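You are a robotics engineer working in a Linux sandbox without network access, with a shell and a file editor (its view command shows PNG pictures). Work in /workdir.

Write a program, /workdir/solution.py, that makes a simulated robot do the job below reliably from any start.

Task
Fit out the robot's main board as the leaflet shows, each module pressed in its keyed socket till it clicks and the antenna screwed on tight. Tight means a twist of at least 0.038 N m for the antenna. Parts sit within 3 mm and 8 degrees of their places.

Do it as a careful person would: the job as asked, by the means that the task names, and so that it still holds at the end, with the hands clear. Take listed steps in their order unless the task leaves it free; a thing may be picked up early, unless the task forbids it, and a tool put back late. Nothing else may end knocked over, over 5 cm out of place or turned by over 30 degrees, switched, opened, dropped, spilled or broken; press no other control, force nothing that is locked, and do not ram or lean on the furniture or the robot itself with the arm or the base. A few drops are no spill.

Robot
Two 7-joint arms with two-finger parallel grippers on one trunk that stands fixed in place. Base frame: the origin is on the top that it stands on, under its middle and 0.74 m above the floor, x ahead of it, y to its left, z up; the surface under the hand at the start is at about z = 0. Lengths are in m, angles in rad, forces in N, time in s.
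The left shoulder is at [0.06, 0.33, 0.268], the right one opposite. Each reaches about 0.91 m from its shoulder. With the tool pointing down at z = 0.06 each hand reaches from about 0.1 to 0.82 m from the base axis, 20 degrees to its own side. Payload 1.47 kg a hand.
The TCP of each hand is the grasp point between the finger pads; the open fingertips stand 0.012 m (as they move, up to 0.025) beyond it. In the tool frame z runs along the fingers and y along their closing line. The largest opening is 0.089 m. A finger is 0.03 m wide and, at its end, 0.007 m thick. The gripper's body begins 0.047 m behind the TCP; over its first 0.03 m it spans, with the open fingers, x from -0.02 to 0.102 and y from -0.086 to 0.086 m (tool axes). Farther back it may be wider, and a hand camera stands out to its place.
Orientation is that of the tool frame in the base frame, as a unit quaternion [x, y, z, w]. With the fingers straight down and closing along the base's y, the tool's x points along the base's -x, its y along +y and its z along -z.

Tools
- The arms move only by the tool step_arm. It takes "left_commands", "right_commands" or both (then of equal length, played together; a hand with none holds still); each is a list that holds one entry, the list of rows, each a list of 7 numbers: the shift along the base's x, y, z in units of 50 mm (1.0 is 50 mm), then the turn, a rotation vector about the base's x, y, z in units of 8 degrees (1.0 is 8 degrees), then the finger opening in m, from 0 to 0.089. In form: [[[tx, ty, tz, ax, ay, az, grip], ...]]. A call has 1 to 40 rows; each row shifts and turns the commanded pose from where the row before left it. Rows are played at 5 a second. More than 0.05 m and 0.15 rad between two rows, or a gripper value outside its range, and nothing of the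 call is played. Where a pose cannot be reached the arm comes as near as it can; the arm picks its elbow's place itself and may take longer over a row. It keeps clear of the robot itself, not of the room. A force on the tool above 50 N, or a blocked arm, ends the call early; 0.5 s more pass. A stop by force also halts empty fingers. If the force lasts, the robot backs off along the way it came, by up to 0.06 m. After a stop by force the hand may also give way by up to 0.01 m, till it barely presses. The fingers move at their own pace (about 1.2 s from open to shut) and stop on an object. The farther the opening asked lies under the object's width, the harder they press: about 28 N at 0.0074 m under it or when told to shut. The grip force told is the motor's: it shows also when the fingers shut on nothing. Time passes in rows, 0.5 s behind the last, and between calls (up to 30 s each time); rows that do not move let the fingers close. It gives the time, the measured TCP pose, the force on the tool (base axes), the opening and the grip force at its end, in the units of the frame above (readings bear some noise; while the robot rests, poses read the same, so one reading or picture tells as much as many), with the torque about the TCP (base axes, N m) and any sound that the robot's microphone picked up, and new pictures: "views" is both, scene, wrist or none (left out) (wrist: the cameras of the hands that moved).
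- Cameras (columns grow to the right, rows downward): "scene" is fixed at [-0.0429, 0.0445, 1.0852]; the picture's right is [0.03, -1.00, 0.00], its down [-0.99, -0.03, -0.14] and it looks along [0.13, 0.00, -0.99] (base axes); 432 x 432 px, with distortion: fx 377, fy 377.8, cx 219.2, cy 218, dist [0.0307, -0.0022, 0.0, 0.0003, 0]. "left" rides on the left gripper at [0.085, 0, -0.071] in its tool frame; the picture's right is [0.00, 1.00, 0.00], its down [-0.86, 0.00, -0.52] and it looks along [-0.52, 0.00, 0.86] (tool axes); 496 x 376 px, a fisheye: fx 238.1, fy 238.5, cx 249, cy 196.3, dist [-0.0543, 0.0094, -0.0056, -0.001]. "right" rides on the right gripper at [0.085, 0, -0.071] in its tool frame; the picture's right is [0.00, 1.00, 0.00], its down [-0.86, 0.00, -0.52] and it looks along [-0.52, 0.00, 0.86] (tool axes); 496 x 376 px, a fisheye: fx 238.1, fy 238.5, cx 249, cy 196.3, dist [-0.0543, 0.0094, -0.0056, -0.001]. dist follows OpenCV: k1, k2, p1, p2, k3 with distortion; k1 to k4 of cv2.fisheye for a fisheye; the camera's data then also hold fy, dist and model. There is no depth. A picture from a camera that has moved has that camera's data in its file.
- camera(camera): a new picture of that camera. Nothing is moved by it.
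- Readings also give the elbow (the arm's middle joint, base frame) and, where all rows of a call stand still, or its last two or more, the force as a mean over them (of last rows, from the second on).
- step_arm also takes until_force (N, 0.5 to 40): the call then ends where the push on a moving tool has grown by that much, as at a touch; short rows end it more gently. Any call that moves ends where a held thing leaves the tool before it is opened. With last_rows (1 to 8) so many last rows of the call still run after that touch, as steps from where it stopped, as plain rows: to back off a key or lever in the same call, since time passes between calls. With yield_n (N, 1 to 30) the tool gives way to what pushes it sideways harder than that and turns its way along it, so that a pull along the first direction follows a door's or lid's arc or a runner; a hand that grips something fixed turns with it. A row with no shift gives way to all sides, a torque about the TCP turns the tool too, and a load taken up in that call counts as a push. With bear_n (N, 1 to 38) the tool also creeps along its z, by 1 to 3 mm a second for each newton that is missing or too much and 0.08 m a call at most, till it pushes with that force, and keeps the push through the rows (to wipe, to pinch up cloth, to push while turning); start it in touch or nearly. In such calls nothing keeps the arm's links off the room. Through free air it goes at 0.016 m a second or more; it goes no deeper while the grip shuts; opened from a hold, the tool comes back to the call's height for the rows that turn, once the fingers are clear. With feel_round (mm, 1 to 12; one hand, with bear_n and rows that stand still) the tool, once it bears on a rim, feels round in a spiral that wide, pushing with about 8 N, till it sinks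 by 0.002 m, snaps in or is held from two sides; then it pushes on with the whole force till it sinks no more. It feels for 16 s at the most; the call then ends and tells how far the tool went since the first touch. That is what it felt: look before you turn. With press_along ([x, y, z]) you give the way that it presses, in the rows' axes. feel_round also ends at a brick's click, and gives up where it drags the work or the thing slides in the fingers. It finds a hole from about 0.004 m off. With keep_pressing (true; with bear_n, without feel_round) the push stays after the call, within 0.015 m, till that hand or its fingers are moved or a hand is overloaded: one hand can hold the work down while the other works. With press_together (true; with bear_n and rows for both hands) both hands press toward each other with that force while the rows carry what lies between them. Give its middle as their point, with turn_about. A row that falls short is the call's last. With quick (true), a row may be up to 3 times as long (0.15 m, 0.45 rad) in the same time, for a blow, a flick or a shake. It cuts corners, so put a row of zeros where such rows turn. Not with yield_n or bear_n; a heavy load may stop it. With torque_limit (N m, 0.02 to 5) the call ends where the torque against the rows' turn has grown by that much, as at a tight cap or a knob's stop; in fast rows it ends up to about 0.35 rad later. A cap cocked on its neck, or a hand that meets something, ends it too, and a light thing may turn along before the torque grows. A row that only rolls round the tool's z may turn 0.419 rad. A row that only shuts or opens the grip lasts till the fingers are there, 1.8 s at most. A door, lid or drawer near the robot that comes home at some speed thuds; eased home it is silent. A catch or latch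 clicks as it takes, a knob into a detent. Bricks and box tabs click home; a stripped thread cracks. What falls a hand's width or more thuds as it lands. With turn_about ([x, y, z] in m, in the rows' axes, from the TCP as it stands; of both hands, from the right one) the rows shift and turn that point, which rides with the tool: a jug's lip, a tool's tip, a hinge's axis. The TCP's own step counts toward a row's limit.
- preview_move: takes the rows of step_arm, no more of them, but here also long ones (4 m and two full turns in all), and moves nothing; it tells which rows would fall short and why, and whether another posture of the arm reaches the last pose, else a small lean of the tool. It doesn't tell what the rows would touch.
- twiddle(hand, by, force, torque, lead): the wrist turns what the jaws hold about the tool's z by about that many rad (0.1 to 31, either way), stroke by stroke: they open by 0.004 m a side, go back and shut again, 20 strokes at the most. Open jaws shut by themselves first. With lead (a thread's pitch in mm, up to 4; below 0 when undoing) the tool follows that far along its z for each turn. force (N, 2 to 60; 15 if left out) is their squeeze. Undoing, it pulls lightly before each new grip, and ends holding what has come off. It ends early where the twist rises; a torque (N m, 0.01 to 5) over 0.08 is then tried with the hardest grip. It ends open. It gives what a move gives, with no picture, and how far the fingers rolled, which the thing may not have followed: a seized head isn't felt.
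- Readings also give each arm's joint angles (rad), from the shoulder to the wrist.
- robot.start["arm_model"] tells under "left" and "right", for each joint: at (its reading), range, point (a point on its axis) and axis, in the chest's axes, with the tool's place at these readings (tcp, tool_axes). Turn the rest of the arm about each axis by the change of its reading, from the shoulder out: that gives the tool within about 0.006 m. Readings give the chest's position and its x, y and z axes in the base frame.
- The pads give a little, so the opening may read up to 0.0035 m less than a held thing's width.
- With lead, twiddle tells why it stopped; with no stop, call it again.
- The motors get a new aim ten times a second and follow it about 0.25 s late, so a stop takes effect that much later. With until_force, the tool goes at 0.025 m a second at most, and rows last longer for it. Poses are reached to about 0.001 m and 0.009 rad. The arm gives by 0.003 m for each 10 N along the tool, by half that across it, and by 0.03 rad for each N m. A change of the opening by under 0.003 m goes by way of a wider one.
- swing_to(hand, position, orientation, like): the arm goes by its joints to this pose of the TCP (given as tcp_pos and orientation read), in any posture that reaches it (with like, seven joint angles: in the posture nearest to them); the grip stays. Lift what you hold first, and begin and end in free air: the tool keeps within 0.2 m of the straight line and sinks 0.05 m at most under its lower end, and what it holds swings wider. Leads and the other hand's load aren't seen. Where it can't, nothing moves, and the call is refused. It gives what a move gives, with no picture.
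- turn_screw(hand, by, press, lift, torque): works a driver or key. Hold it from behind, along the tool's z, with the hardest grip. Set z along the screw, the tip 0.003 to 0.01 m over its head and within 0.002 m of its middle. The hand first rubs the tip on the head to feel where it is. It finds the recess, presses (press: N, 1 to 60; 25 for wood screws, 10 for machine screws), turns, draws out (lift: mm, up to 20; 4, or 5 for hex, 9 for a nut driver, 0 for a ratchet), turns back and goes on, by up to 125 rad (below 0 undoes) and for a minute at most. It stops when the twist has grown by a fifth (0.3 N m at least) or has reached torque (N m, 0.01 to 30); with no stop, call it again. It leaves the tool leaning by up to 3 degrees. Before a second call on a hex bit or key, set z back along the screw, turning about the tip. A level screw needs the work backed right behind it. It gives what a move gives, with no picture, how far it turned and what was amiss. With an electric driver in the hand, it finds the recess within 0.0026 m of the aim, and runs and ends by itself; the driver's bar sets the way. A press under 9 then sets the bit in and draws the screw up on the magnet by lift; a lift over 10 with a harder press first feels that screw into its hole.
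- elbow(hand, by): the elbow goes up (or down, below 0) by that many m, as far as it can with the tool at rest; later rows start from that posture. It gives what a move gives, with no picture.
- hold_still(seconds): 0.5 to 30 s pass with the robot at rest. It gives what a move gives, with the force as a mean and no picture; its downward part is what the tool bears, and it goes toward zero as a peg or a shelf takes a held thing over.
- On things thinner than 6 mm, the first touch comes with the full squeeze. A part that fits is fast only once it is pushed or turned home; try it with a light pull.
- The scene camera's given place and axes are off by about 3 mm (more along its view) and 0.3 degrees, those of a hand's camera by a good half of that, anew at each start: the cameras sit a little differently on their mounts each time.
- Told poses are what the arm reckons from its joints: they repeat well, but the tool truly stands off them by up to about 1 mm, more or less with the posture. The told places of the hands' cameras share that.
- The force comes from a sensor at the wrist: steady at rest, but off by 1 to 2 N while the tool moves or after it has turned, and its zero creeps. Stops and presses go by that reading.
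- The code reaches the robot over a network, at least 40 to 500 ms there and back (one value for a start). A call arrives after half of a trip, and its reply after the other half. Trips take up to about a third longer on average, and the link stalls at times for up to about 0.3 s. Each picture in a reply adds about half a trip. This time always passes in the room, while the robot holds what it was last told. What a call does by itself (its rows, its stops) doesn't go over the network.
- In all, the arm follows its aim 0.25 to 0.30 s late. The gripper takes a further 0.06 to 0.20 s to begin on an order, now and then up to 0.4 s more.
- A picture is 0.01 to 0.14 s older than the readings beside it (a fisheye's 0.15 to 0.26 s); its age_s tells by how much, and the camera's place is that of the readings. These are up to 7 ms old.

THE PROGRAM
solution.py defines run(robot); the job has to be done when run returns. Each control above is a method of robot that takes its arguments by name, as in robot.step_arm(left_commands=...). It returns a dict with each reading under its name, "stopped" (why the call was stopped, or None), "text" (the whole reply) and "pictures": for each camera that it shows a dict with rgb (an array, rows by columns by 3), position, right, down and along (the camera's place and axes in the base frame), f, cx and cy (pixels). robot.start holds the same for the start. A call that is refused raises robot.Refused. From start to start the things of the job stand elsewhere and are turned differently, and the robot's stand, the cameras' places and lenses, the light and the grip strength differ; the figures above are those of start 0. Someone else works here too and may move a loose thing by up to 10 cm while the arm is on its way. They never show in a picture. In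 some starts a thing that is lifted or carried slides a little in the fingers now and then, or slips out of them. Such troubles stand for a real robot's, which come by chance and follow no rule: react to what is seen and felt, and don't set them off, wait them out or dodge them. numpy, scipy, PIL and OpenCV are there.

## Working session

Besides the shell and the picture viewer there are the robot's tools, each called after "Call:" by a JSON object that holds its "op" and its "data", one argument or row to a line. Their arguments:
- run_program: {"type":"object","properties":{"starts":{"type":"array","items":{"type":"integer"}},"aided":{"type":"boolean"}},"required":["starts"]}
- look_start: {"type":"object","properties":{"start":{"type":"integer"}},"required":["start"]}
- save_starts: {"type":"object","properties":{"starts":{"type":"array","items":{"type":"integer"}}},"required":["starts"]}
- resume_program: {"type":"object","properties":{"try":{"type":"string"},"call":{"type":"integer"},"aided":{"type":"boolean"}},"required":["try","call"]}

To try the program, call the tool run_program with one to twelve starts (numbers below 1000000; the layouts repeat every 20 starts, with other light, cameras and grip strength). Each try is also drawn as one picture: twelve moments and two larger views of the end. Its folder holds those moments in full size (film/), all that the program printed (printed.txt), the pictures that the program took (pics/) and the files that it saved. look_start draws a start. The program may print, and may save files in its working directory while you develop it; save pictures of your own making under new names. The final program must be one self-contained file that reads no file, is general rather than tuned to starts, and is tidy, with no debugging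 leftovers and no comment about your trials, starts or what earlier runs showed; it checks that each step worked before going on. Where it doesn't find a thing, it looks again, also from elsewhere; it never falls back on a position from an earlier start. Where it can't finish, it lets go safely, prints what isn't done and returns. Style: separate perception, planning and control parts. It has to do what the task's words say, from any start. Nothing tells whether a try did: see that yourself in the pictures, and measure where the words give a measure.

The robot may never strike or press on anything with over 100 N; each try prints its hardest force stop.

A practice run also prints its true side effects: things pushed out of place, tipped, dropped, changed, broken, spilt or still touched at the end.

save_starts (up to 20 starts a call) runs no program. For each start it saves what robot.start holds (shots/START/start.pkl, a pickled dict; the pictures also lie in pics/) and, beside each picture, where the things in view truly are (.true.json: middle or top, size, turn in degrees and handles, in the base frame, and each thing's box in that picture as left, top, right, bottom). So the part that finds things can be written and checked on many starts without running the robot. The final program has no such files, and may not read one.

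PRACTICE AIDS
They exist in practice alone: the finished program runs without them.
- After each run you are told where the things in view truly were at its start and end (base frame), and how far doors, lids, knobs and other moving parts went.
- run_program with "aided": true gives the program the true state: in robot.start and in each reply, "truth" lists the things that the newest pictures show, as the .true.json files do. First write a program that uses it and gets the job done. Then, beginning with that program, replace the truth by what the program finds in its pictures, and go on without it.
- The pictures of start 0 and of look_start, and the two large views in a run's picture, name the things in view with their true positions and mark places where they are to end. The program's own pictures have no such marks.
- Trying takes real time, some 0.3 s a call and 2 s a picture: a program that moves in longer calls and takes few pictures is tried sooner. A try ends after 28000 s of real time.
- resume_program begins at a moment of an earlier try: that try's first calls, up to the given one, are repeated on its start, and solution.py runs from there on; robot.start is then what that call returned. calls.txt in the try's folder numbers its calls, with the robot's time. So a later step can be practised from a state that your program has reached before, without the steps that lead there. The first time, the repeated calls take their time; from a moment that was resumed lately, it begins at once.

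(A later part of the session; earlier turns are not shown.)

```bash
cd /workdir; cat src/25_world.py; head -c 600 src/28_colours.py; echo ...; tail -5 src/28_colours.py | cut -c1-200; cat src/30_camera.py src/32_fitting.py
```

```text
@dataclass(eq=False)
class Part:
    """One thing to fit, and what is known of it. `views` are those taken since it last moved."""
    kind: Kind
    pose: Pose
    views: list = field(default_factory=list)
    doubt: float = 2 * MM
    lead: float = 0.0
    seat: int | None = None
    failures: int = 0

    @property
    def middle(self):
        return self.pose(self.kind.shape.middle)

    @property
    def blocks(self):
        blocks = [block.placed(self.pose) for block in self.kind.blocks]
        return [Block(b.pose, b.half + self.doubt, b.rounding + self.doubt) for b in blocks]


@dataclass(eq=False)
class World:
    """All that has been found so far."""
    arms: list
    table: Shape | None = None
    bench: Pose | None = None
    leaflet: Pose | None = None
    parts: list = field(default_factory=list)

    def seat_pose(self, kind, seat):
        return self.bench @ Pose(p=np.array(kind.seats[seat]) * MM)

    def free_seats(self, kind):
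        taken = {part.seat for part in self.parts if part.kind is kind}
        return [seat for seat in range(len(kind.seats)) if seat not in taken]

    def missing(self):
        """The kinds of which not all have been found."""
        return [kind for kind in STEPS if sum(part.kind is kind for part in self.parts) < len(kind.seats)]

    def loose(self, kind=None):
        return [part for part in self.parts if part.seat is None and kind in (None, part.kind)]

    def seated(self):
        return [part for part in self.parts if part.seat is not None]

    def robot_blocks(self):
        return POLE_BLOCKS + [block.placed(Pose(p=arm.foot)) for arm in self.arms for block in ARM_FOOT_BLOCKS]

    def robot_shape(self):
        return shape_of(self.robot_blocks())

    def things(self, without=()):
        """Everything known that a camera may see, as (shape, pose) pairs."""
        fixed = [(self.table, Pose()), (self.robot_shape, Pose()), (BENCH, self.bench), (LEAFLET, self.leaflet)]
        parts = [(part.kind.shape, part.pose) for part in self.parts if part not in without]
        return [(shape, pose) for shape, pose in fixed + parts if shape and pose and shape not in without]

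    def supports(self):
        """What a loose part may rest on."""
        return [TABLE_BLOCK] + [block.placed(self.bench) for block in BENCH_BLOCKS if self.bench]

    def height_at(self, spot):
        """The height of the mat or the bench at a spot."""
        supports = Obstacles(self.supports())
        above = np.c_[np.tile(spot[:2], (len(supports.p), 1)), supports.p[:, 0, 2]]
        return (supports.p + supports.half)[np.diag(supports.distances(above)) < 0, 0, 2].max()

    def part_blocks(self, without=()):
        return [block for part in self.parts if part not in without for block in part.blocks]

    def furniture(self):
        """The robot's fixed parts and the leaflet. Till that is found, the hands keep above its height."""
        return self.robot_blocks() + [LEAFLET_BLOCK.placed(self.leaflet) if self.leaflet
                                      else TABLE_BLOCK.placed(Pose(p=Z * LEAFLET_HEIGHT))]

    def blocks(self, without=()):
        """Everything known that stands in a hand's way."""
        return self.supports() + self.furniture() + self.part_blocks(without)

    def obstacles(self, arm, without=()):
        """What an arm has to keep clear of, once the other one has gone aside."""
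        return Obstacles(self.blocks(without) + self.arms[arm is self.arms[0]].parked_blocks)
# How each colour looks once the picture is balanced on the mat: a mixture of bell curves, each
# given as its share, its middle (red, green, blue) and its spread in lightness, red and blue tint.
MAT_RGB = np.array([60.0, 77.0, 95.0])
PALETTE = {
    MAT: [(0.64, (59, 75, 93), (0.20, 0.042, 0.035)), (0.35, (59, 75, 93), (0.20, 0.042, 0.035)),
          (0.02, (45, 51, 59), (0.37, 0.061, 0.046))],
    WOOD: [(0.48, (128, 88, 49), (0.29, 0.047, 0.049)), (0.42, (145, 105, 64), (0.27, 0.043, 0.061)),
           (0.09, (97, 81, 63), (0.53, 0.076, 0.110))],
    FOAM: [(0.88, (128, 115, 102), (0.22, ...
    GOLD: [(0.76, (151, 96, 24), (0.28, 0.056, 0.145)), (0.24, (181, 131, 53), (0.29, 0.068, 0.183))],
    LABEL: [(0.85, (124, 109, 91), (0.26, 0.039, 0.041)), (0.15, (96, 81, 63), (0.22, 0.039, 0.053))],
    PRINT: [(0.57, (131, 54, 18), (0.32, 0.066, 0.135)), (0.43, (136, 65, 33), (0.25, 0.068, 0.086))],
    FINGER: [(0.89, (26, 23, 20), (0.23, 0.049, 0.060)), (0.11, (19, 19, 19), (0.24, 0.058, 0.060))],
}
# ======================================================================================
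# Perception: pictures and colours
# ======================================================================================

FIELD_OF_VIEW = 1.09
TINT_LOW, TINT_STEP, TINT_COUNT = np.array([2.3, -1.3, -1.5]), np.array([0.11, 0.036, 0.036]), (31, 82, 76)
STRAY_SHARE = 0.04


def tints(rgb):
    """Colours as lightness, red tint and blue tint: shade changes little but the first."""
    logs = np.log(np.asarray(rgb, np.float32) + 10)
    return logs @ np.array([[1 / 3, 1, 0], [1 / 3, -1, -1], [1 / 3, 0, 1]], np.float32)


@functools.lru_cache(maxsize=None)
def colour_odds():
    """By tint cell and colour: the log odds for that colour against any colour."""
    cells = TINT_LOW + TINT_STEP * np.indices(TINT_COUNT).reshape(3, -1).T
    density = np.zeros((len(cells), UNKNOWN))
    for colour, mixture in PALETTE.items():
        for share, rgb, spread in mixture:
            density[:, colour] += share / np.prod(spread) * np.exp(-(((cells - tints(rgb)) / spread) ** 2).sum(1) / 2)
    odds = density / (density.mean(axis=1, keepdims=True) + 0.02)
    return np.c_[np.log(STRAY_SHARE + (1 - STRAY_SHARE) * odds), np.zeros(len(cells))].astype(np.float32)


def balanced(rgb):
    """The picture with light and colour cast evened out, so that the mat has its usual blue."""
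    rgb = cv2.GaussianBlur(rgb.astype(np.float32), (0, 0), 0.6)
    some = rgb[::3, ::3].reshape(-1, 3)
    _, red, blue = tints(some).T
    mat = (red < -0.08) & (red > -0.45) & (blue > 0.06) & (blue < 0.38)
    return rgb * (MAT_RGB / np.median(some[mat], axis=0)).astype(np.float32) if mat.mean() > 0.02 else rgb


class Lens:
    """A fisheye lens: the ray of each pixel, and the pixel of each ray."""

    def __init__(self, size, focal, centre, distortion):
        self.size, self.focal, self.centre = size, focal, centre
        angles = np.linspace(0.001, 1.4, 400)
        bent = angles * np.polyval((*distortion[::-1], 1), angles ** 2)
        self.stretch = np.polyfit(np.cos(angles), bent / np.sin(angles), 5).tolist()
        rows, columns = np.indices(size)
        right, down = (columns - centre[0]) / focal[0], (rows - centre[1]) / focal[1]
        aside = np.hypot(right, down) + 1e-9
        angle = np.interp(aside, bent, angles)
        self.rays = np.stack([right / aside * np.sin(angle), down / aside * np.sin(angle), np.cos(angle)], axis=-1)
        self.blind = angle > FIELD_OF_VIEW

    def project(self, x, y, z):
        """Column, row and distance of points in the camera's frame."""
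        distance = np.sqrt(x * x + y * y + z * z)
        cosine, scale = np.maximum(z / distance, 0.17), self.stretch[0]
        for term in self.stretch[1:]:
            scale = scale * cosine + term
        scale = np.where(z > 0, scale / distance, 1e4)
        return x * scale * self.focal[0] + self.centre[0], y * scale * self.focal[1] + self.centre[1], distance


lens_of = functools.lru_cache(maxsize=None)(Lens)


class View:
    """A hand camera's picture, with where it was taken from."""

    def __init__(self, picture, opening, mount_error=np.zeros(3)):
        u, _, vt = np.linalg.svd(np.array([picture['right'], picture['down'], picture['along']], float).T)
        told = Pose(u @ vt, picture['position'])
        self.tool = told @ CAMERA_MOUNT.inverse
        self.camera = told.shifted(self.tool.R @ mount_error)
        self.opening = opening
        self.raw = picture['rgb']
        self.lens = lens_of(self.raw.shape[:2], (float(picture['f']), float(picture['fy'])),
                            (float(picture['cx']), float(picture['cy'])), tuple(picture['dist']))

    def rgb(self):
        return balanced(self.raw)

    def cells(self):
        """Each pixel's row in the table of colour odds."""
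        steps = np.rint((tints(self.rgb) - TINT_LOW) / TINT_STEP).astype(int)
        return np.ravel_multi_index(np.moveaxis(steps, -1, 0), TINT_COUNT, mode='clip').astype(np.int32)

    @property
    def hand(self):
        return [(shape, self.tool) for shape in finger_shapes(round(self.opening, 4))]

    def project(self, points):
        return self.lens.project(*np.moveaxis((points - self.camera.p) @ self.camera.R, -1, 0))


def render(camera, rays, things):
    """The depth and colour that rays in the camera's frame meet among (shape, pose) pairs."""
    depth, colour = np.full(len(rays), 10.0), np.full(len(rays), UNKNOWN)
    for shape, pose in things:
        local = pose.inverse @ camera
        near = rays_near(np.zeros(3), rays, local.inverse(shape.middle), shape.reach)
        if len(near):
            found, seen, _ = shape.cast(local.p, rays[near] @ local.R.T)
            first = found < depth[near]
            depth[near[first]], colour[near[first]] = found[first], seen[first]
    return depth, colour


class Sighting:
    """The part of a view around some spot, and what would be seen there with nothing on the spot."""

    def __init__(self, view, things, spot=None, reach=0.0):
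        self.view, self.shift = view, np.zeros(3)
        height, width = view.lens.size
        self.left, self.top, right, bottom = 0, 0, width, height
        if spot is not None and norm(spot - view.camera.p) > 1.3 * reach:
            columns, rows, _ = view.project(spot + reach * OUTLOOKS)
            self.left, right = np.clip([columns.min(), columns.max() + 2], (0, 2), (width - 2, width)).astype(int)
            self.top, bottom = np.clip([rows.min(), rows.max() + 2], (0, 2), (height - 2, height)).astype(int)
        window = np.s_[self.top:bottom, self.left:right]
        self.rays, self.cells = view.lens.rays[window], view.cells[window]
        depth, colour = render(view.camera, self.rays.reshape(-1, 3), things)
        self.depth, self.colour = depth.reshape(self.cells.shape).astype(np.float32), colour.reshape(self.cells.shape)
        self.depth[view.lens.blind[window]] = self.depth[[0, -1]] = self.depth[:, [0, -1]] = 0
        padded, (height, width) = np.pad(self.colour, 2, mode='edge'), self.cells.shape
        self.expected = np.max([colour_odds()[self.cells, padded[row:row + height, column:column + width]]
                                for row, column in ((2, 2), (0, 2), (4, 2), (2, 0), (2, 4))], axis=0)

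    @property
    def camera(self):
        return self.view.camera.shifted(-self.shift)

    def pixels(self, columns, rows):
        """Flat indices into the window; points outside of it land on its blind rim."""
        height, width = self.cells.shape
        return (np.clip(rows + (0.5 - self.top), 0, height - 1).astype(np.int32) * width
                + np.clip(columns + (0.5 - self.left), 0, width - 1).astype(np.int32))

    def gain(self, pixels, colours):
        """How much better these colours explain these pixels than what was expected there."""
        return colour_odds().take(self.cells.take(pixels) * (UNKNOWN + 1) + colours) - self.expected.take(pixels)

    def cover(self, shape, pose):
        """The pixels in which the shape would show, and its colour in each."""
        local = pose.inverse @ self.camera
        depth, colour, _ = shape.cast(local.p, self.rays.reshape(-1, 3) @ local.R.T)
        pixels = np.flatnonzero(depth < self.depth.ravel() + MM)
        return pixels, colour[pixels]
# ======================================================================================
# Perception: fitting a shape to pictures
# ======================================================================================

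VIEW_SHIFT = 0.35 * MM


def rough_scores(shape, spacing, sightings, R, middles):
    """How well the shape explains the sightings, for many poses at once, by points on its skin."""
    points, normals, colours, areas = shape.skin(spacing)
    points, normals = (points - shape.middle).astype(np.float32), normals.astype(np.float32)
    exposed = (shape.exposure(spacing) * areas).astype(np.float32)
    scores = np.zeros(len(R))
    for sighting, first in itertools.product(sightings, range(0, len(R), 128)):
        camera, lens, some = sighting.camera, sighting.view.lens, slice(first, first + 128)
        turned = (camera.R.T @ R[some]).astype(np.float32)
        ahead = ((middles[some] - camera.p) @ camera.R).astype(np.float32)
        eyes = -(ahead[:, None] @ turned)[:, 0]
        local = (turned.reshape(-1, 3) @ points.T).reshape(len(turned), 3, -1) + ahead[..., None]
        columns, rows, distance = lens.project(local[:, 0], local[:, 1], local[:, 2])
        pixels = sighting.pixels(columns, rows)
        facing = np.maximum(eyes @ normals.T - (normals * points).sum(axis=1), 0)
        weights = exposed[(eyes @ OUTLOOKS.T).argmax(axis=1)] * facing / (distance * distance * distance)
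        weights *= distance < sighting.depth.take(pixels) + 0.002
        scores[some] += (weights * sighting.gain(pixels, colours)).sum(axis=1) * lens.focal[0] ** 2
    return scores


def many_rotations(vectors):
    angles = np.linalg.norm(vectors, axis=1)[:, None, None] + 1e-12
    cross = np.cross(np.eye(3), vectors[:, None]) / angles
    return np.eye(3) + np.sin(angles) * cross + (1 - np.cos(angles)) * cross @ cross


def search(shape, spacing, sightings, seeds, shift, turn, keep=6, rounds=9, axes=np.eye(3)):
    """Climb from many seed poses by random steps that shrink. Returns the best distinct poses."""
    random = np.random.default_rng(0)
    R, middles = np.array([seed.R for seed in seeds]), np.array([seed(shape.middle) for seed in seeds])
    for size, count in zip(np.geomspace(1, 0.25, rounds), np.geomspace(len(seeds), 2 * keep, rounds)):
        tries = int(np.clip(900 / len(R), 6, 40))
        steps = random.normal(size=(len(R), tries, 6)) * np.r_[shift, turn] * size
        steps *= random.uniform(0.2, 1.2, (len(R), tries, 2)).repeat(3, axis=2)
        steps[:, 0] = 0
        steps = (steps.reshape(-1, 3) @ axes.T).reshape(-1, 6)
        R, middles = many_rotations(steps[:, 3:]) @ R.repeat(tries, 0), middles.repeat(tries, 0) + steps[:, :3]
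        scores = rough_scores(shape, spacing, sightings, R, middles)
        best = scores.reshape(-1, tries).argmax(axis=1) + np.arange(0, len(R), tries)
        best = best[np.argsort(-scores[best])]
        best = best[distinct(R[best], middles[best], 20 * DEG * size ** 0.5, 3 * max(shift))][:round(count)]
        R, middles = R[best], middles[best]
    return [Pose(rotated, middle - rotated @ shape.middle) for rotated, middle in zip(R[:keep], middles)]


def distinct(R, places, angle, distance):
    """Which poses of a ranked list are not near a better one."""
    flat = R.reshape(-1, 9)
    near = (flat @ flat.T > 1 + 2 * math.cos(angle)) & (np.abs(places - places[:, None]).max(axis=2) < distance)
    return ~np.tril(near, -1).any(axis=1)


def visible_edges(shape, pose, sighting):
    """Points on the edges that show, the direction across each, and the colours on either side."""
    camera, focal = sighting.camera, sighting.view.lens.focal[0]
    eye = pose.inverse(camera.p)
    starts, ends, normals, others = np.moveaxis(shape.edges, 1, 0)
    front, other_front = ((eye - starts) * normals).sum(axis=1) > 0, ((eye - starts) * others).sum(axis=1) > 0
    chosen = (front != other_front) | (front & ((normals * others).sum(axis=1) < 0.85))
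    starts, ends = starts[chosen], ends[chosen]
    lengths = np.linalg.norm(unit(starts - eye) - unit(ends - eye), axis=1) * focal
    counts = np.round(lengths / max(2.5, lengths.sum() / 1200)).astype(int)
    edge = np.repeat(np.arange(len(counts)), counts)
    along = (np.arange(len(edge)) - (np.cumsum(counts) - counts)[edge] + 0.5) / counts[edge]
    points = starts[edge] + along[:, None] * (ends - starts)[edge]
    across = unit(np.cross((ends - starts)[edge], points - eye))
    distance = np.linalg.norm(points - eye, axis=1)
    sides = []
    for offset in (-1.2, 1.2):
        beside = points + across * (offset * distance / focal)[:, None]
        depth, colour, normal = shape.cast(eye, unit(beside - eye))
        pixels = sighting.pixels(*sighting.view.project(pose(beside) + sighting.shift)[:2])
        behind = sighting.depth.take(pixels)
        own = depth < behind + MM
        sides.append((np.where(own, depth, behind), np.where(own, colour, sighting.colour.take(pixels)),
                      normal * own[:, None]))
    (depth, colour, normal), (other_depth, other_colour, other_normal) = sides
    shows = np.minimum(depth, other_depth) > distance * 0.975
    shows &= shape.cast(eye, unit(points - eye))[0] > distance - 0.3 * MM
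    shows &= (colour != other_colour) | ((normal * other_normal).sum(axis=1) < 0.75)
    return pose(points[shows]), across[shows] @ pose.R.T, colour[shows], other_colour[shows]


def find_edges(sighting, points, across, colour, other_colour, span):
    """Look across each expected edge for a real one. Returns how far off it is, and a weight."""
    view, odds = sighting.view, colour_odds()
    pixel = np.linalg.norm(points - sighting.camera.p, axis=1) / view.lens.focal[0]
    steps = np.arange(-2 * span - 4, 2 * span + 5) / 2
    line = (points + sighting.shift)[:, None] + across[:, None] * (pixel[:, None] * steps)[..., None]
    columns, rows, _ = view.project(line)
    profile = cv2.remap(view.rgb, columns.astype(np.float32), rows.astype(np.float32), cv2.INTER_LINEAR)
    contrast = np.linalg.norm(profile[:, 6:-2] - profile[:, 2:-6], axis=2)
    cells = sighting.cells.take(sighting.pixels(columns, rows))
    before, after = odds[cells[:, :-8], colour[:, None]], odds[cells[:, 8:], other_colour[:, None]]
    plausible = 1 / (1 + np.exp(-2 * (before + 1.2))) / (1 + np.exp(-2 * (after + 1.2)))
    strength = contrast ** 2 / (contrast ** 2 + 14 ** 2) * plausible
    peaks = np.zeros_like(strength)
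    peaks[:, 1:-1] = strength[:, 1:-1] * (contrast[:, 1:-1] >= np.maximum(contrast[:, :-2], contrast[:, 2:]))
    best = np.clip((peaks * np.exp(-(steps[4:-4] / span) ** 2)).argmax(axis=1), 1, peaks.shape[1] - 2)
    each = np.arange(len(points))
    low, top, high = (contrast[each, best + i] for i in (-1, 0, 1))
    offset = steps[4:-4][best] + np.clip(0.25 * (high - low) / np.maximum(2 * top - low - high, 1e-6), -0.25, 0.25)
    weight = peaks[each, best] * np.where(colour == other_colour, 0.4, 1.0)
    return offset * pixel, weight / pixel ** 2


@dataclass
class Belief:
    """A pose known beforehand, with how far it may be off along and about the given axes."""
    pose: Pose
    shift: tuple
    turn: tuple
    axes: np.ndarray = field(default_factory=lambda: np.eye(3))

    def pull(self, pose, pivot):
        """Its information matrix, and the step from a pose back to it."""
        information = np.zeros((6, 6))
        information[:3, :3] = self.axes @ np.diag(np.power(self.shift, -2.0)) @ self.axes.T
        information[3:, 3:] = self.axes @ np.diag(np.power(self.turn, -2.0)) @ self.axes.T
        return information, np.r_[self.pose(pivot) - pose(pivot), rotation_vector(self.pose.R @ pose.R.T)]


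def refine(shape, pose, sightings, belief=None, spans=(6, 5, 4, 3, 2, 2)):
    """Move the shape till its edges lie on those in the pictures. Each view may shift a little."""
    belief = belief or Belief(pose, (10 * MM,) * 3, (20 * DEG,) * 3)
    for sighting in sightings:
        sighting.shift = np.zeros(3)
    for span in spans:
        middle = pose(shape.middle)
        information, back = belief.pull(pose, shape.middle)
        matrix, vector = np.zeros((6 + 3 * len(sightings),) * 2), np.zeros(6 + 3 * len(sightings))
        matrix[:6, :6], vector[:6] = information, information @ back
        for i, sighting in enumerate(sightings):
            own = np.arange(6 + 3 * i, 9 + 3 * i)
            matrix[own, own], vector[own] = VIEW_SHIFT ** -2, -sighting.shift * VIEW_SHIFT ** -2
            points, across, colour, other_colour = visible_edges(shape, pose, sighting)
            if len(points):
                offsets, weights = find_edges(sighting, points, across, colour, other_colour, span)
                pixels = offsets * sighting.view.lens.focal[0] / np.linalg.norm(points - sighting.camera.p, axis=1)
                weights = weights / (1 + (pixels / (0.3 * span)) ** 2) / 2
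                slopes, used = np.c_[across, np.cross(points - middle, across), across], np.r_[:6, own]
                matrix[np.ix_(used, used)] += slopes.T @ (slopes * weights[:, None])
                vector[used] += slopes.T @ (weights * offsets)
        step = np.linalg.solve(matrix, vector)
        pose = pose.turned(step[3:6], middle).shifted(step[:3])
        for sighting, shift in zip(sightings, step[6:].reshape(-1, 3)):
            sighting.shift = sighting.shift + shift
    return pose


def evidence(shape, pose, sightings):
    """The gain from putting the shape there, summed over its pixels, and how many those are."""
    gains = np.concatenate([sighting.gain(*sighting.cover(shape, pose)) for sighting in sightings])
    return float(gains.sum()), len(gains)


@dataclass
class Fit:
    """A pose that a part may have, with the evidence for it."""
    pose: Pose
    gain: float
    area: int

    @property
    def quality(self):
        return self.gain / (self.area + 100)
```

```bash
cd /workdir; cat src/34_finding.py src/50_motion_planning.py
```

```text
# ======================================================================================
# Perception: finding the things
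# ======================================================================================

MAP_STEP = 4 * MM
MAP = np.stack(np.meshgrid(np.arange(-0.16, 0.8, MAP_STEP), np.arange(-0.8, 0.8, MAP_STEP), 0, indexing='ij'), -1)[:, :, 0]
LEVEL = dict(shift=(0.02, 0.02, 0.3 * MM), turn=(0.1 * DEG, 0.1 * DEG, 10 * DEG))


def mount_error(view):
    """How far the camera truly sits from its told place, in the tool frame, judged by the fingers."""
    (plates, _), cover = view.hand
    sighting = Sighting(view, [cover], view.tool.p, 0.06)
    places = [view.tool(shift) for shift in itertools.product(np.arange(-6, 6.1, 1.5) * MM, repeat=3)]
    scores = rough_scores(plates, 3 * MM, [sighting], np.array([view.tool.R] * len(places)),
                          places + view.tool.R @ plates.middle)
    pose = Pose(view.tool.R, places[np.argmax(scores)])
    pose = refine(plates, pose, [sighting], Belief(view.tool, (4 * MM,) * 3, (0.1 * DEG,) * 3))
    return (view.tool.p - pose.p - sighting.shift) @ view.tool.R


def votes(sightings, pictures, height):
    """Lay one value per pixel of each sighting on the map, at a height, and average over them."""
    total, weight = 0.0, 0.0
    for sighting, picture in zip(sightings, pictures):
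        columns, rows, distance = sighting.view.project(MAP + height * Z)
        pixels = sighting.pixels(columns, rows)
        seen = (distance < sighting.depth.take(pixels) + 0.02) / distance ** 2
        total, weight = total + seen * picture.take(pixels), weight + seen
    return total / (weight + 1.0)


def blurred(values, radius):
    return cv2.GaussianBlur(values, (0, 0), radius / MAP_STEP)


def peaks(values, apart, count):
    """The places of the highest summits on the map, with their heights."""
    cells = np.flatnonzero(values == ndimage.maximum_filter(values, round(2 * apart / MAP_STEP) + 1))
    cells = cells[np.argsort(-values.take(cells))[:count]]
    return list(zip(MAP.reshape(-1, 3)[cells], values.take(cells)))


def find_table(world, views):
    """The table top: the outline round all the mat that has been seen, a little inside its edge."""
    sightings = [Sighting(view, [(world.robot_shape, Pose())] + view.hand) for view in views]
    mat = blurred(votes(sightings, [colour_odds()[sighting.cells, MAT] > 0.5 for sighting in sightings], 0), 0.008)
    patches, _ = ndimage.label(ndimage.binary_erosion(mat > 0.7, iterations=2))
    points = MAP[patches == 1 + np.argmax(np.bincount(patches.ravel(), minlength=2)[1:])]
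    points = np.vstack([points, world.table.corners] if world.table else [points])[:, :2] / MM
    outline = cv2.approxPolyDP(points[ConvexHull(points).vertices].astype(np.float32), 8, True)[:, 0]
    return Shape([Prism(outline[ConvexHull(outline).vertices], -10, 0, MAT)])


def find_bench(world, views):
    """The bench's pose, or None where the views do not show it well."""
    sightings = [Sighting(view, world.things() + view.hand) for view in views]
    green = votes(sightings, [colour_odds()[sighting.cells, BOARD] for sighting in sightings], 0.026)
    seeds = [Pose.flat(*place[:2], yaw * DEG) for place, _ in peaks(blurred(np.maximum(green, 0), 0.04), 0.1, 3)
             for yaw in range(0, 180, 15)]
    pose = search(PLATES, 20 * MM, sightings, seeds, (0.012, 0.012, 0), (0, 0, 5 * DEG), keep=1, rounds=5)[0]
    poses = [refine(BENCH, guess, sightings, Belief(guess, **LEVEL)) for guess in (pose, pose @ Pose.flat(0, 0, math.pi))]
    fit = max((Fit(pose, *evidence(BENCH, pose, sightings)) for pose in poses), key=lambda fit: fit.gain)
    print('bench', fit.quality, fit.area) #DEV
    return fit.pose if fit.area > 20000 and fit.quality > 1 else None


def find_leaflet(world, views):
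    """The leaflet's pose, or None. It stands on the mat, somewhere ahead, and faces the robot."""
    sightings = [Sighting(view, world.things() + view.hand) for view in views]
    seeds = [Pose.flat(x, y, math.atan2(y, x) + (yaw - 90) * DEG) for x in np.arange(0.2, 0.8, 0.08)
             for y in np.arange(-0.5, 0.51, 0.1) for yaw in (-30, 0, 30)]
    pose = search(LEAFLET_ON_MAT, 35 * MM, sightings, seeds, (0.03, 0.03, 0), (0, 0, 10 * DEG), keep=1)[0]
    pose = refine(LEAFLET, pose, sightings, Belief(pose, **LEVEL), spans=(12, 9, 6, 4, 3))
    fit = Fit(pose, *evidence(LEAFLET_ON_MAT, pose, sightings))
    print('leaflet', fit.quality, fit.area) #DEV
    return pose if fit.area > 20000 and fit.quality > 0.8 else None


def settled(world, kind, pose, without):
    """The pose, lowered or raised onto what bears it; on the open mat, also laid as it would rest."""
    points = pose(kind.body.groups[0][0])
    gaps = Obstacles(world.supports() + world.part_blocks(without)).distances(points).min(axis=1)
    down = min(kind.rests, key=lambda rest: pose.R[2] @ rest)
    if gaps[1:].min() > 2 * MM and angle_between(pose.R @ down, -Z) < 8 * DEG:
        pose = pose.turned(swing(pose.R @ down, -Z), pose(kind.shape.middle))
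        gaps = pose(kind.hull)[:, 2]
    return pose.shifted(-Z * (gaps.min() - np.clip(gaps.min(), -MM, MM)))


def sightings_of(world, kind, spot, views, without=()):
    things = world.things(without)
    return [Sighting(view, things + view.hand, spot, kind.shape.reach + 0.022) for view in views]


def fit_part(world, kind, spot, views, without=(), guess=None):
    """The best fit of a part near a spot, and its lead over the best fit that is turned otherwise."""
    sightings = sightings_of(world, kind, spot, views, without)

    def fitted(start):
        pose = settled(world, kind, refine(kind.shape, start, sightings), without)
        return Fit(pose, *evidence(kind.shape, pose, sightings))

    lift = Z * world.height_at(spot)
    seeds = [kind.resting(down, *spot[:2], yaw * DEG).shifted(lift) for down in kind.rests for yaw in range(0, 360, 30)]
    rough = search(kind.shape, round(kind.shape.reach / 4.2, 4), sightings, seeds, (5 * MM,) * 3, (12 * DEG,) * 3, keep=3)
    fits = [fitted(pose) for pose in rough + ([guess] if guess else [])]
    best = max(fits, key=lambda fit: fit.gain)
    if best.quality > 1.5:
        fits += [fitted(best.pose @ turn) for turn in kind.lookalikes]
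        best = max(fits, key=lambda fit: fit.gain)
    return best, best.gain - max([fit.gain for fit in fits if not kind.same_way(fit.pose, best.pose)] + [0])


def views_of(spot, sightings, count):
    """The nearest views in which a spot shows."""
    found = []
    for sighting in sightings:
        columns, rows, distance = sighting.view.project(spot + 0.012 * OUTLOOKS[::16])
        if (distance < sighting.depth.take(sighting.pixels(columns, rows)) + 0.03).mean() > 0.8:
            found.append((distance[0], sighting.view))
    return [view for _, view in sorted(found, key=lambda pair: pair[0])[:count]]


def find_parts(world, views):
    """Add to the world those missing modules that the views show."""
    sightings = [Sighting(view, world.things() + view.hand) for view in views]
    maps = {}
    for kind in world.missing():
        marked = [np.clip(colour_odds()[:, kind.marks].max(axis=1)[s.cells] - s.expected, 0, 5) * (s.colour < PAPER)
                  for s in sightings]
        maps[kind] = np.max([blurred(votes(sightings, marked, height), 0.005) for height in (0.008, 0.024)], axis=0)
    for spot, strength in peaks(np.max(list(maps.values()), axis=0), 0.012, 30):
        spot = spot + Z * 0.016
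        if strength < 0.6 or not world.missing():
            break
        if Obstacles(world.furniture() + world.part_blocks()).distances(spot).min() < 0.006:
            continue
        cell, near = tuple(np.rint((spot - MAP[0, 0]) / MAP_STEP).astype(int)[:2]), views_of(spot, sightings, 4)
        fits = [(fit_part(world, kind, spot, near)[0], kind) for kind in world.missing()
                if maps[kind][cell] > 0.4 * strength and len(near) > 1]
        fit, kind = max(fits, key=lambda pair: pair[0].gain, default=(None, None))
        print('   spot', spot[:2], round(strength, 2), [(k.name[:3], int(f.gain), round(f.quality, 1)) for f, k in fits]) #DEV
        if fit and fit.quality > 2.2:
            world.parts.append(Part(kind, fit.pose, doubt=2 * MM, views=near))
# ======================================================================================
# Planning: postures, routes and camera places
# ======================================================================================

ROW_SHIFT, ROW_TURN = 0.045, 0.14
JOINT_MARGIN = np.array([0.15, 0.1, 0.15, 0.06, 0.2, 0.1, 0.2])
STRAIGHT_WRIST, STRAIGHT_ELBOW = 0.2, 0.75
TRAVEL_GAP = 0.02


class Kinematics:
    """One arm's joints, as robot.start describes them."""

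    def __init__(self, model, chest):
        self.zero = np.array(model['at'])
        self.range = np.array(model['range'])
        self.points = chest(np.array(model['point']))
        self.axes = unit(np.array(model['axis']) @ chest.R.T)
        u, _, vt = np.linalg.svd(np.array(model['tool_axes']).T)
        self.tool = chest @ Pose(u @ vt, model['tcp'])
        self.foot = self.points[0] * (1, 1, 0)
        upper_arm = self.forward(np.array([0, 0.5, 0, 2, 0, 1, 0]))[1][2] - self.points[0]
        self.heading = math.atan2(upper_arm[1], upper_arm[0])
        self.outward = math.copysign(65 * DEG, self.foot[1])
        self.parking_place = self.foot + rotation(Z * self.outward) @ X * 0.42 + 0.33 * Z
        self.parked_blocks = self.blocks(self.posture(Pose(tool_rotation(self.outward + math.pi), self.parking_place)))

    def forward(self, joints):
        """The tool's pose, and a point on each joint's axis with that axis."""
        R, shift, points, axes = np.eye(3), np.zeros(3), np.empty((7, 3)), np.empty((7, 3))
        for i, (point, axis, angle) in enumerate(zip(self.points, self.axes, joints - self.zero)):
            points[i], axes[i] = R @ point + shift, R @ axis
            R = R @ rotation(axis * angle)
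            shift = points[i] - R @ point
        return Pose(R, shift) @ self.tool, points, axes

    def azimuth(self, point):
        return math.atan2(point[1] - self.foot[1], point[0] - self.foot[0])

    def radius(self, points):
        return np.linalg.norm((points - self.foot)[..., :2], axis=-1)

    def solve(self, joints, goal, free=slice(None), rounds=6):
        """The joints nearest to the given ones that reach the goal, or None."""
        joints = joints.copy()
        for _ in range(rounds):
            tool, points, axes = self.forward(joints)
            error = np.r_[goal.p - tool.p, rotation_vector(goal.R @ tool.R.T)]
            if np.abs(error).max() < 5e-4:
                return joints
            jacobian = np.vstack([np.cross(axes, tool.p - points).T, axes.T])[:, free]
            step = jacobian.T @ np.linalg.solve(jacobian @ jacobian.T + 1e-5 * np.eye(6), error)
            joints[free] += step / max(1.0, np.abs(step).max() / 0.4)
        return None

    def ease(self, joints):
        """How far the joints keep from their limits and from straightness: under 0 is too near."""
        room = np.minimum(joints - self.range[:, 0], self.range[:, 1] - joints) / JOINT_MARGIN
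        return min(room.min(), joints[5] / STRAIGHT_WRIST, 1 + (joints[3] - STRAIGHT_ELBOW) / 0.3) - 1

    def posture(self, tool):
        """The elbow-up joints for a tool pose, or None where the arm cannot take it with ease."""
        wrist = tool(-0.247 * Z)
        if not 0.17 < self.radius(wrist) < 0.78:
            return None
        joints = np.array([(self.azimuth(wrist) - self.heading) * self.axes[0, 2], 0.2, 0, 2.1, 0, 0.85, 0])
        guess, _, axes = self.forward(joints)
        joints[6] = wrap(yaw_and_lean(tool.R)[0] - yaw_and_lean(guess.R)[0]) * np.sign(axes[6, 2])
        joints = self.solve(joints, tool, free=[0, 1, 3, 4, 5, 6], rounds=14)
        if joints is None:
            return None
        joints[6] = wrap(joints[6])
        return joints if self.ease(joints) > 0 else None

    def strain(self, tool, obstacles):
        """A cost for holding the tool there; infinite where the arm cannot, or its forearm is not clear."""
        joints = self.posture(tool)
        if joints is None or self.forearm(joints).clearance(obstacles) < 0.015:
            return math.inf
        return 0.4 * max(0.0, 2 - self.ease(joints))

    def follow(self, joints, poses):
        """The joints at each pose of a path, moved as little as can be, as the robot does."""
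        trail, least = [], min(-0.6, self.ease(joints) - 0.1)
        for pose in poses:
            moved = self.solve(joints, pose)
            if moved is None or np.abs(moved - joints).max() > 0.7 or self.ease(moved) < least:
                return None
            joints = moved
            trail.append(joints)
        return trail

    def forearm(self, joints):
        points = self.forward(joints)[1]
        wrist, elbow = points[5], points[3]
        return Body([(wrist, 0.075), (np.linspace(wrist, elbow, 6), 0.06)])

    def blocks(self, joints):
        """The whole arm, as an obstacle to the other one."""
        tool, points, _ = self.forward(joints)
        shoulder, elbow, wrist = points[0], points[3], points[5]
        return [Block.rod(shoulder - 0.07 * Z, shoulder + 0.07 * Z, 0.115), Block.rod(shoulder, elbow, 0.11),
                Block.rod(elbow, wrist, 0.1), Block.rod(tool(-0.32 * Z), tool(0.03 * Z), 0.115)]

    def parking_pose(self, tool):
        """Out to the arm's own side, with the wrist rolled about as it is now."""
        roll = wrap(yaw_and_lean(tool.R)[0] - self.azimuth(tool.p) - math.pi)
        return Pose(tool_rotation(np.clip(roll, -2, 2) + self.outward + math.pi), self.parking_place)

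    def line(self, start, goal, joints=None, shift=ROW_SHIFT):
        """Poses along a straight move. The tool turns the way that keeps the last joint in range."""
        (yaw, lean), (goal_yaw, goal_lean) = yaw_and_lean(start.R), yaw_and_lean(goal.R)
        turn = wrap(goal_yaw - yaw)
        final = None if joints is None else self.posture(goal)
        if final is not None:
            sense = np.sign(self.forward(joints)[2][6, 2])
            wanted = (final[6] - joints[6]) * sense + self.azimuth(goal.p) - self.azimuth(start.p)
            turn += 2 * math.pi * round((wanted - turn) / (2 * math.pi))
        count = math.ceil(max(1, norm(goal.p - start.p) / shift, (abs(turn) + norm(goal_lean - lean)) / ROW_TURN))
        return [Pose(tool_rotation(yaw + t * turn, lean + t * (goal_lean - lean)), start.p + t * (goal.p - start.p))
                for t in np.arange(1, count + 1) / count]


def via_points(kinematics, start, goal):
    """Ways to get from one tool pose to another, the simplest first."""
    yield []
    for back_out, come_in in ((0, 0), (0.07, 0), (0, 0.07), (0.07, 0.07)):
        out, into = start @ Pose(p=-back_out * Z), goal @ Pose(p=-come_in * Z)
        heights = sorted({max(out.p[2], into.p[2], height) for height in (0, 0.11, 0.15, 0.22, 0.33)})
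        lifted = [[pose.shifted(Z * (height - pose.p[2])) for pose in (out, into)] for height in heights]
        for first, last in lifted:
            yield [out, first, last, into]
        for first, last in lifted[-3:]:
            upright = [Pose(tool_rotation(yaw_and_lean(pose.R)[0]), pose.p) for pose in (first, last)]
            yield [out, first, *upright, last, into]
            halfway = (kinematics.azimuth(start.p) + kinematics.azimuth(goal.p)) / 2
            for radius, aside in ((0.4, 0), (0.3, 0), (0.4, 0.5), (0.4, -0.5), (0.5, 0)):
                place = kinematics.foot + rotation(Z * (halfway + aside)) @ X * radius + Z * first.p[2]
                yield [out, first, *(Pose(pose.R, place) for pose in upright), last, into]


def plan_routes(kinematics, joints, start, goal, body, obstacles, then=()):
    """Yield clear routes, each a list of straight legs of poses, from which the arm can go on through `then`."""
    ends = [(pose.p, body.clearance(obstacles, pose) - 1.5 * MM) for pose in (start, goal)]
    least = min(0.005, kinematics.forearm(joints).clearance(obstacles) - 0.005)

    def clear(pose):
        gaps = [gap + 0.12 * max(0.0, norm(pose.p - end) - 0.025) for end, gap in ends]
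        return body.clears(obstacles, pose, min(TRAVEL_GAP, *gaps))

    for vias in via_points(kinematics, start, goal):
        legs, here, now = [], start, joints
        for there in vias + [goal]:
            if norm(there.p - here.p) < 0.2 * MM and here.angle_to(there) < 0.1 * DEG:
                continue
            poses = kinematics.line(here, there, now)
            between = (a.shifted((b.p - a.p) * t) for a, b in zip([here] + poses, poses) for t in (0.25, 0.5, 0.75))
            trail = kinematics.follow(now, poses) if all(map(clear, itertools.chain(poses, between))) else None
            if trail is None or any(kinematics.forearm(q).clearance(obstacles) < least for q in trail):
                break
            legs.append(poses)
            here, now = there, trail[-1]
        else:
            if kinematics.follow(now, then) is not None:
                yield legs


@functools.lru_cache(maxsize=None)
def camera_places():
    """Ways to face a target: the tool's yaw and rotation, the direction to the camera, a cost."""
    rays = unit([(right, down, 1) for right in (-0.7, -0.35, 0, 0.35, 0.7) for down in (-0.6, -0.4, -0.2)])
    places = []
    for yaw, pitch in itertools.product(np.arange(0, 360, 30) * DEG, np.array([0, -20, 20, -35]) * DEG):
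        R = tool_rotation(yaw, rotation(Z * yaw) @ Y * pitch)
        places += [(yaw, R, -R @ CAMERA_MOUNT.R @ ray, abs(pitch) + abs(ray[0])) for ray in rays]
    return [np.array(column) for column in zip(*[place for place in places if place[2][2] > math.cos(55 * DEG)])]


def plan_views(kinematics, tool, body, target, distance, cameras, obstacles, screens):
    """Yield (cost, tool pose) for seeing a target from another side than the cameras so far did."""
    yaws, rotations, sides, costs = (np.concatenate([column] * 3) for column in camera_places())
    farther = np.repeat([1, 1.3, 1.7], len(yaws) // 3)
    places = target + sides * (distance * farther)[:, None] - rotations @ CAMERA_MOUNT.p
    offsets = places - kinematics.foot
    rolls = wrap(yaws - np.arctan2(offsets[:, 1], offsets[:, 0]) + math.pi)
    turns = np.abs(rolls - wrap(yaw_and_lean(tool.R)[0] - kinematics.azimuth(tool.p) + math.pi))
    if len(cameras):
        novelty = np.arccos(np.minimum((sides @ unit(np.array(cameras) - target).T).max(axis=1), 1))
        costs = costs + 5 * np.maximum(0, 1 - novelty / (55 * DEG))
    else:
        costs = costs + 4 * np.maximum(0, 0.85 - sides[:, 2])
    wrists = kinematics.radius(places - 0.247 * rotations[:, :, 2])
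    costs = costs + 3 * (farther - 1) + 0.5 * turns + np.linalg.norm(places - tool.p, axis=1)
    costs = costs + 12 * np.maximum(0, np.abs(wrists - 0.45) - 0.17)
    possible = (obstacles.distances(places).min(axis=0) > 0.03) & (np.abs(rolls) < 2.85) & (np.abs(wrists - 0.47) < 0.27)
    for i in np.flatnonzero(possible)[np.argsort(costs[possible])]:
        pose = Pose(rotations[i], places[i])
        sight = target + np.arange(0.018, distance * farther[i], 0.004)[:, None] * sides[i]
        if (body.clears(obstacles, pose, TRAVEL_GAP) and screens.distances(sight).min() > 0.004
                and kinematics.strain(pose, obstacles) < 0.7):
            yield costs[i], pose
```

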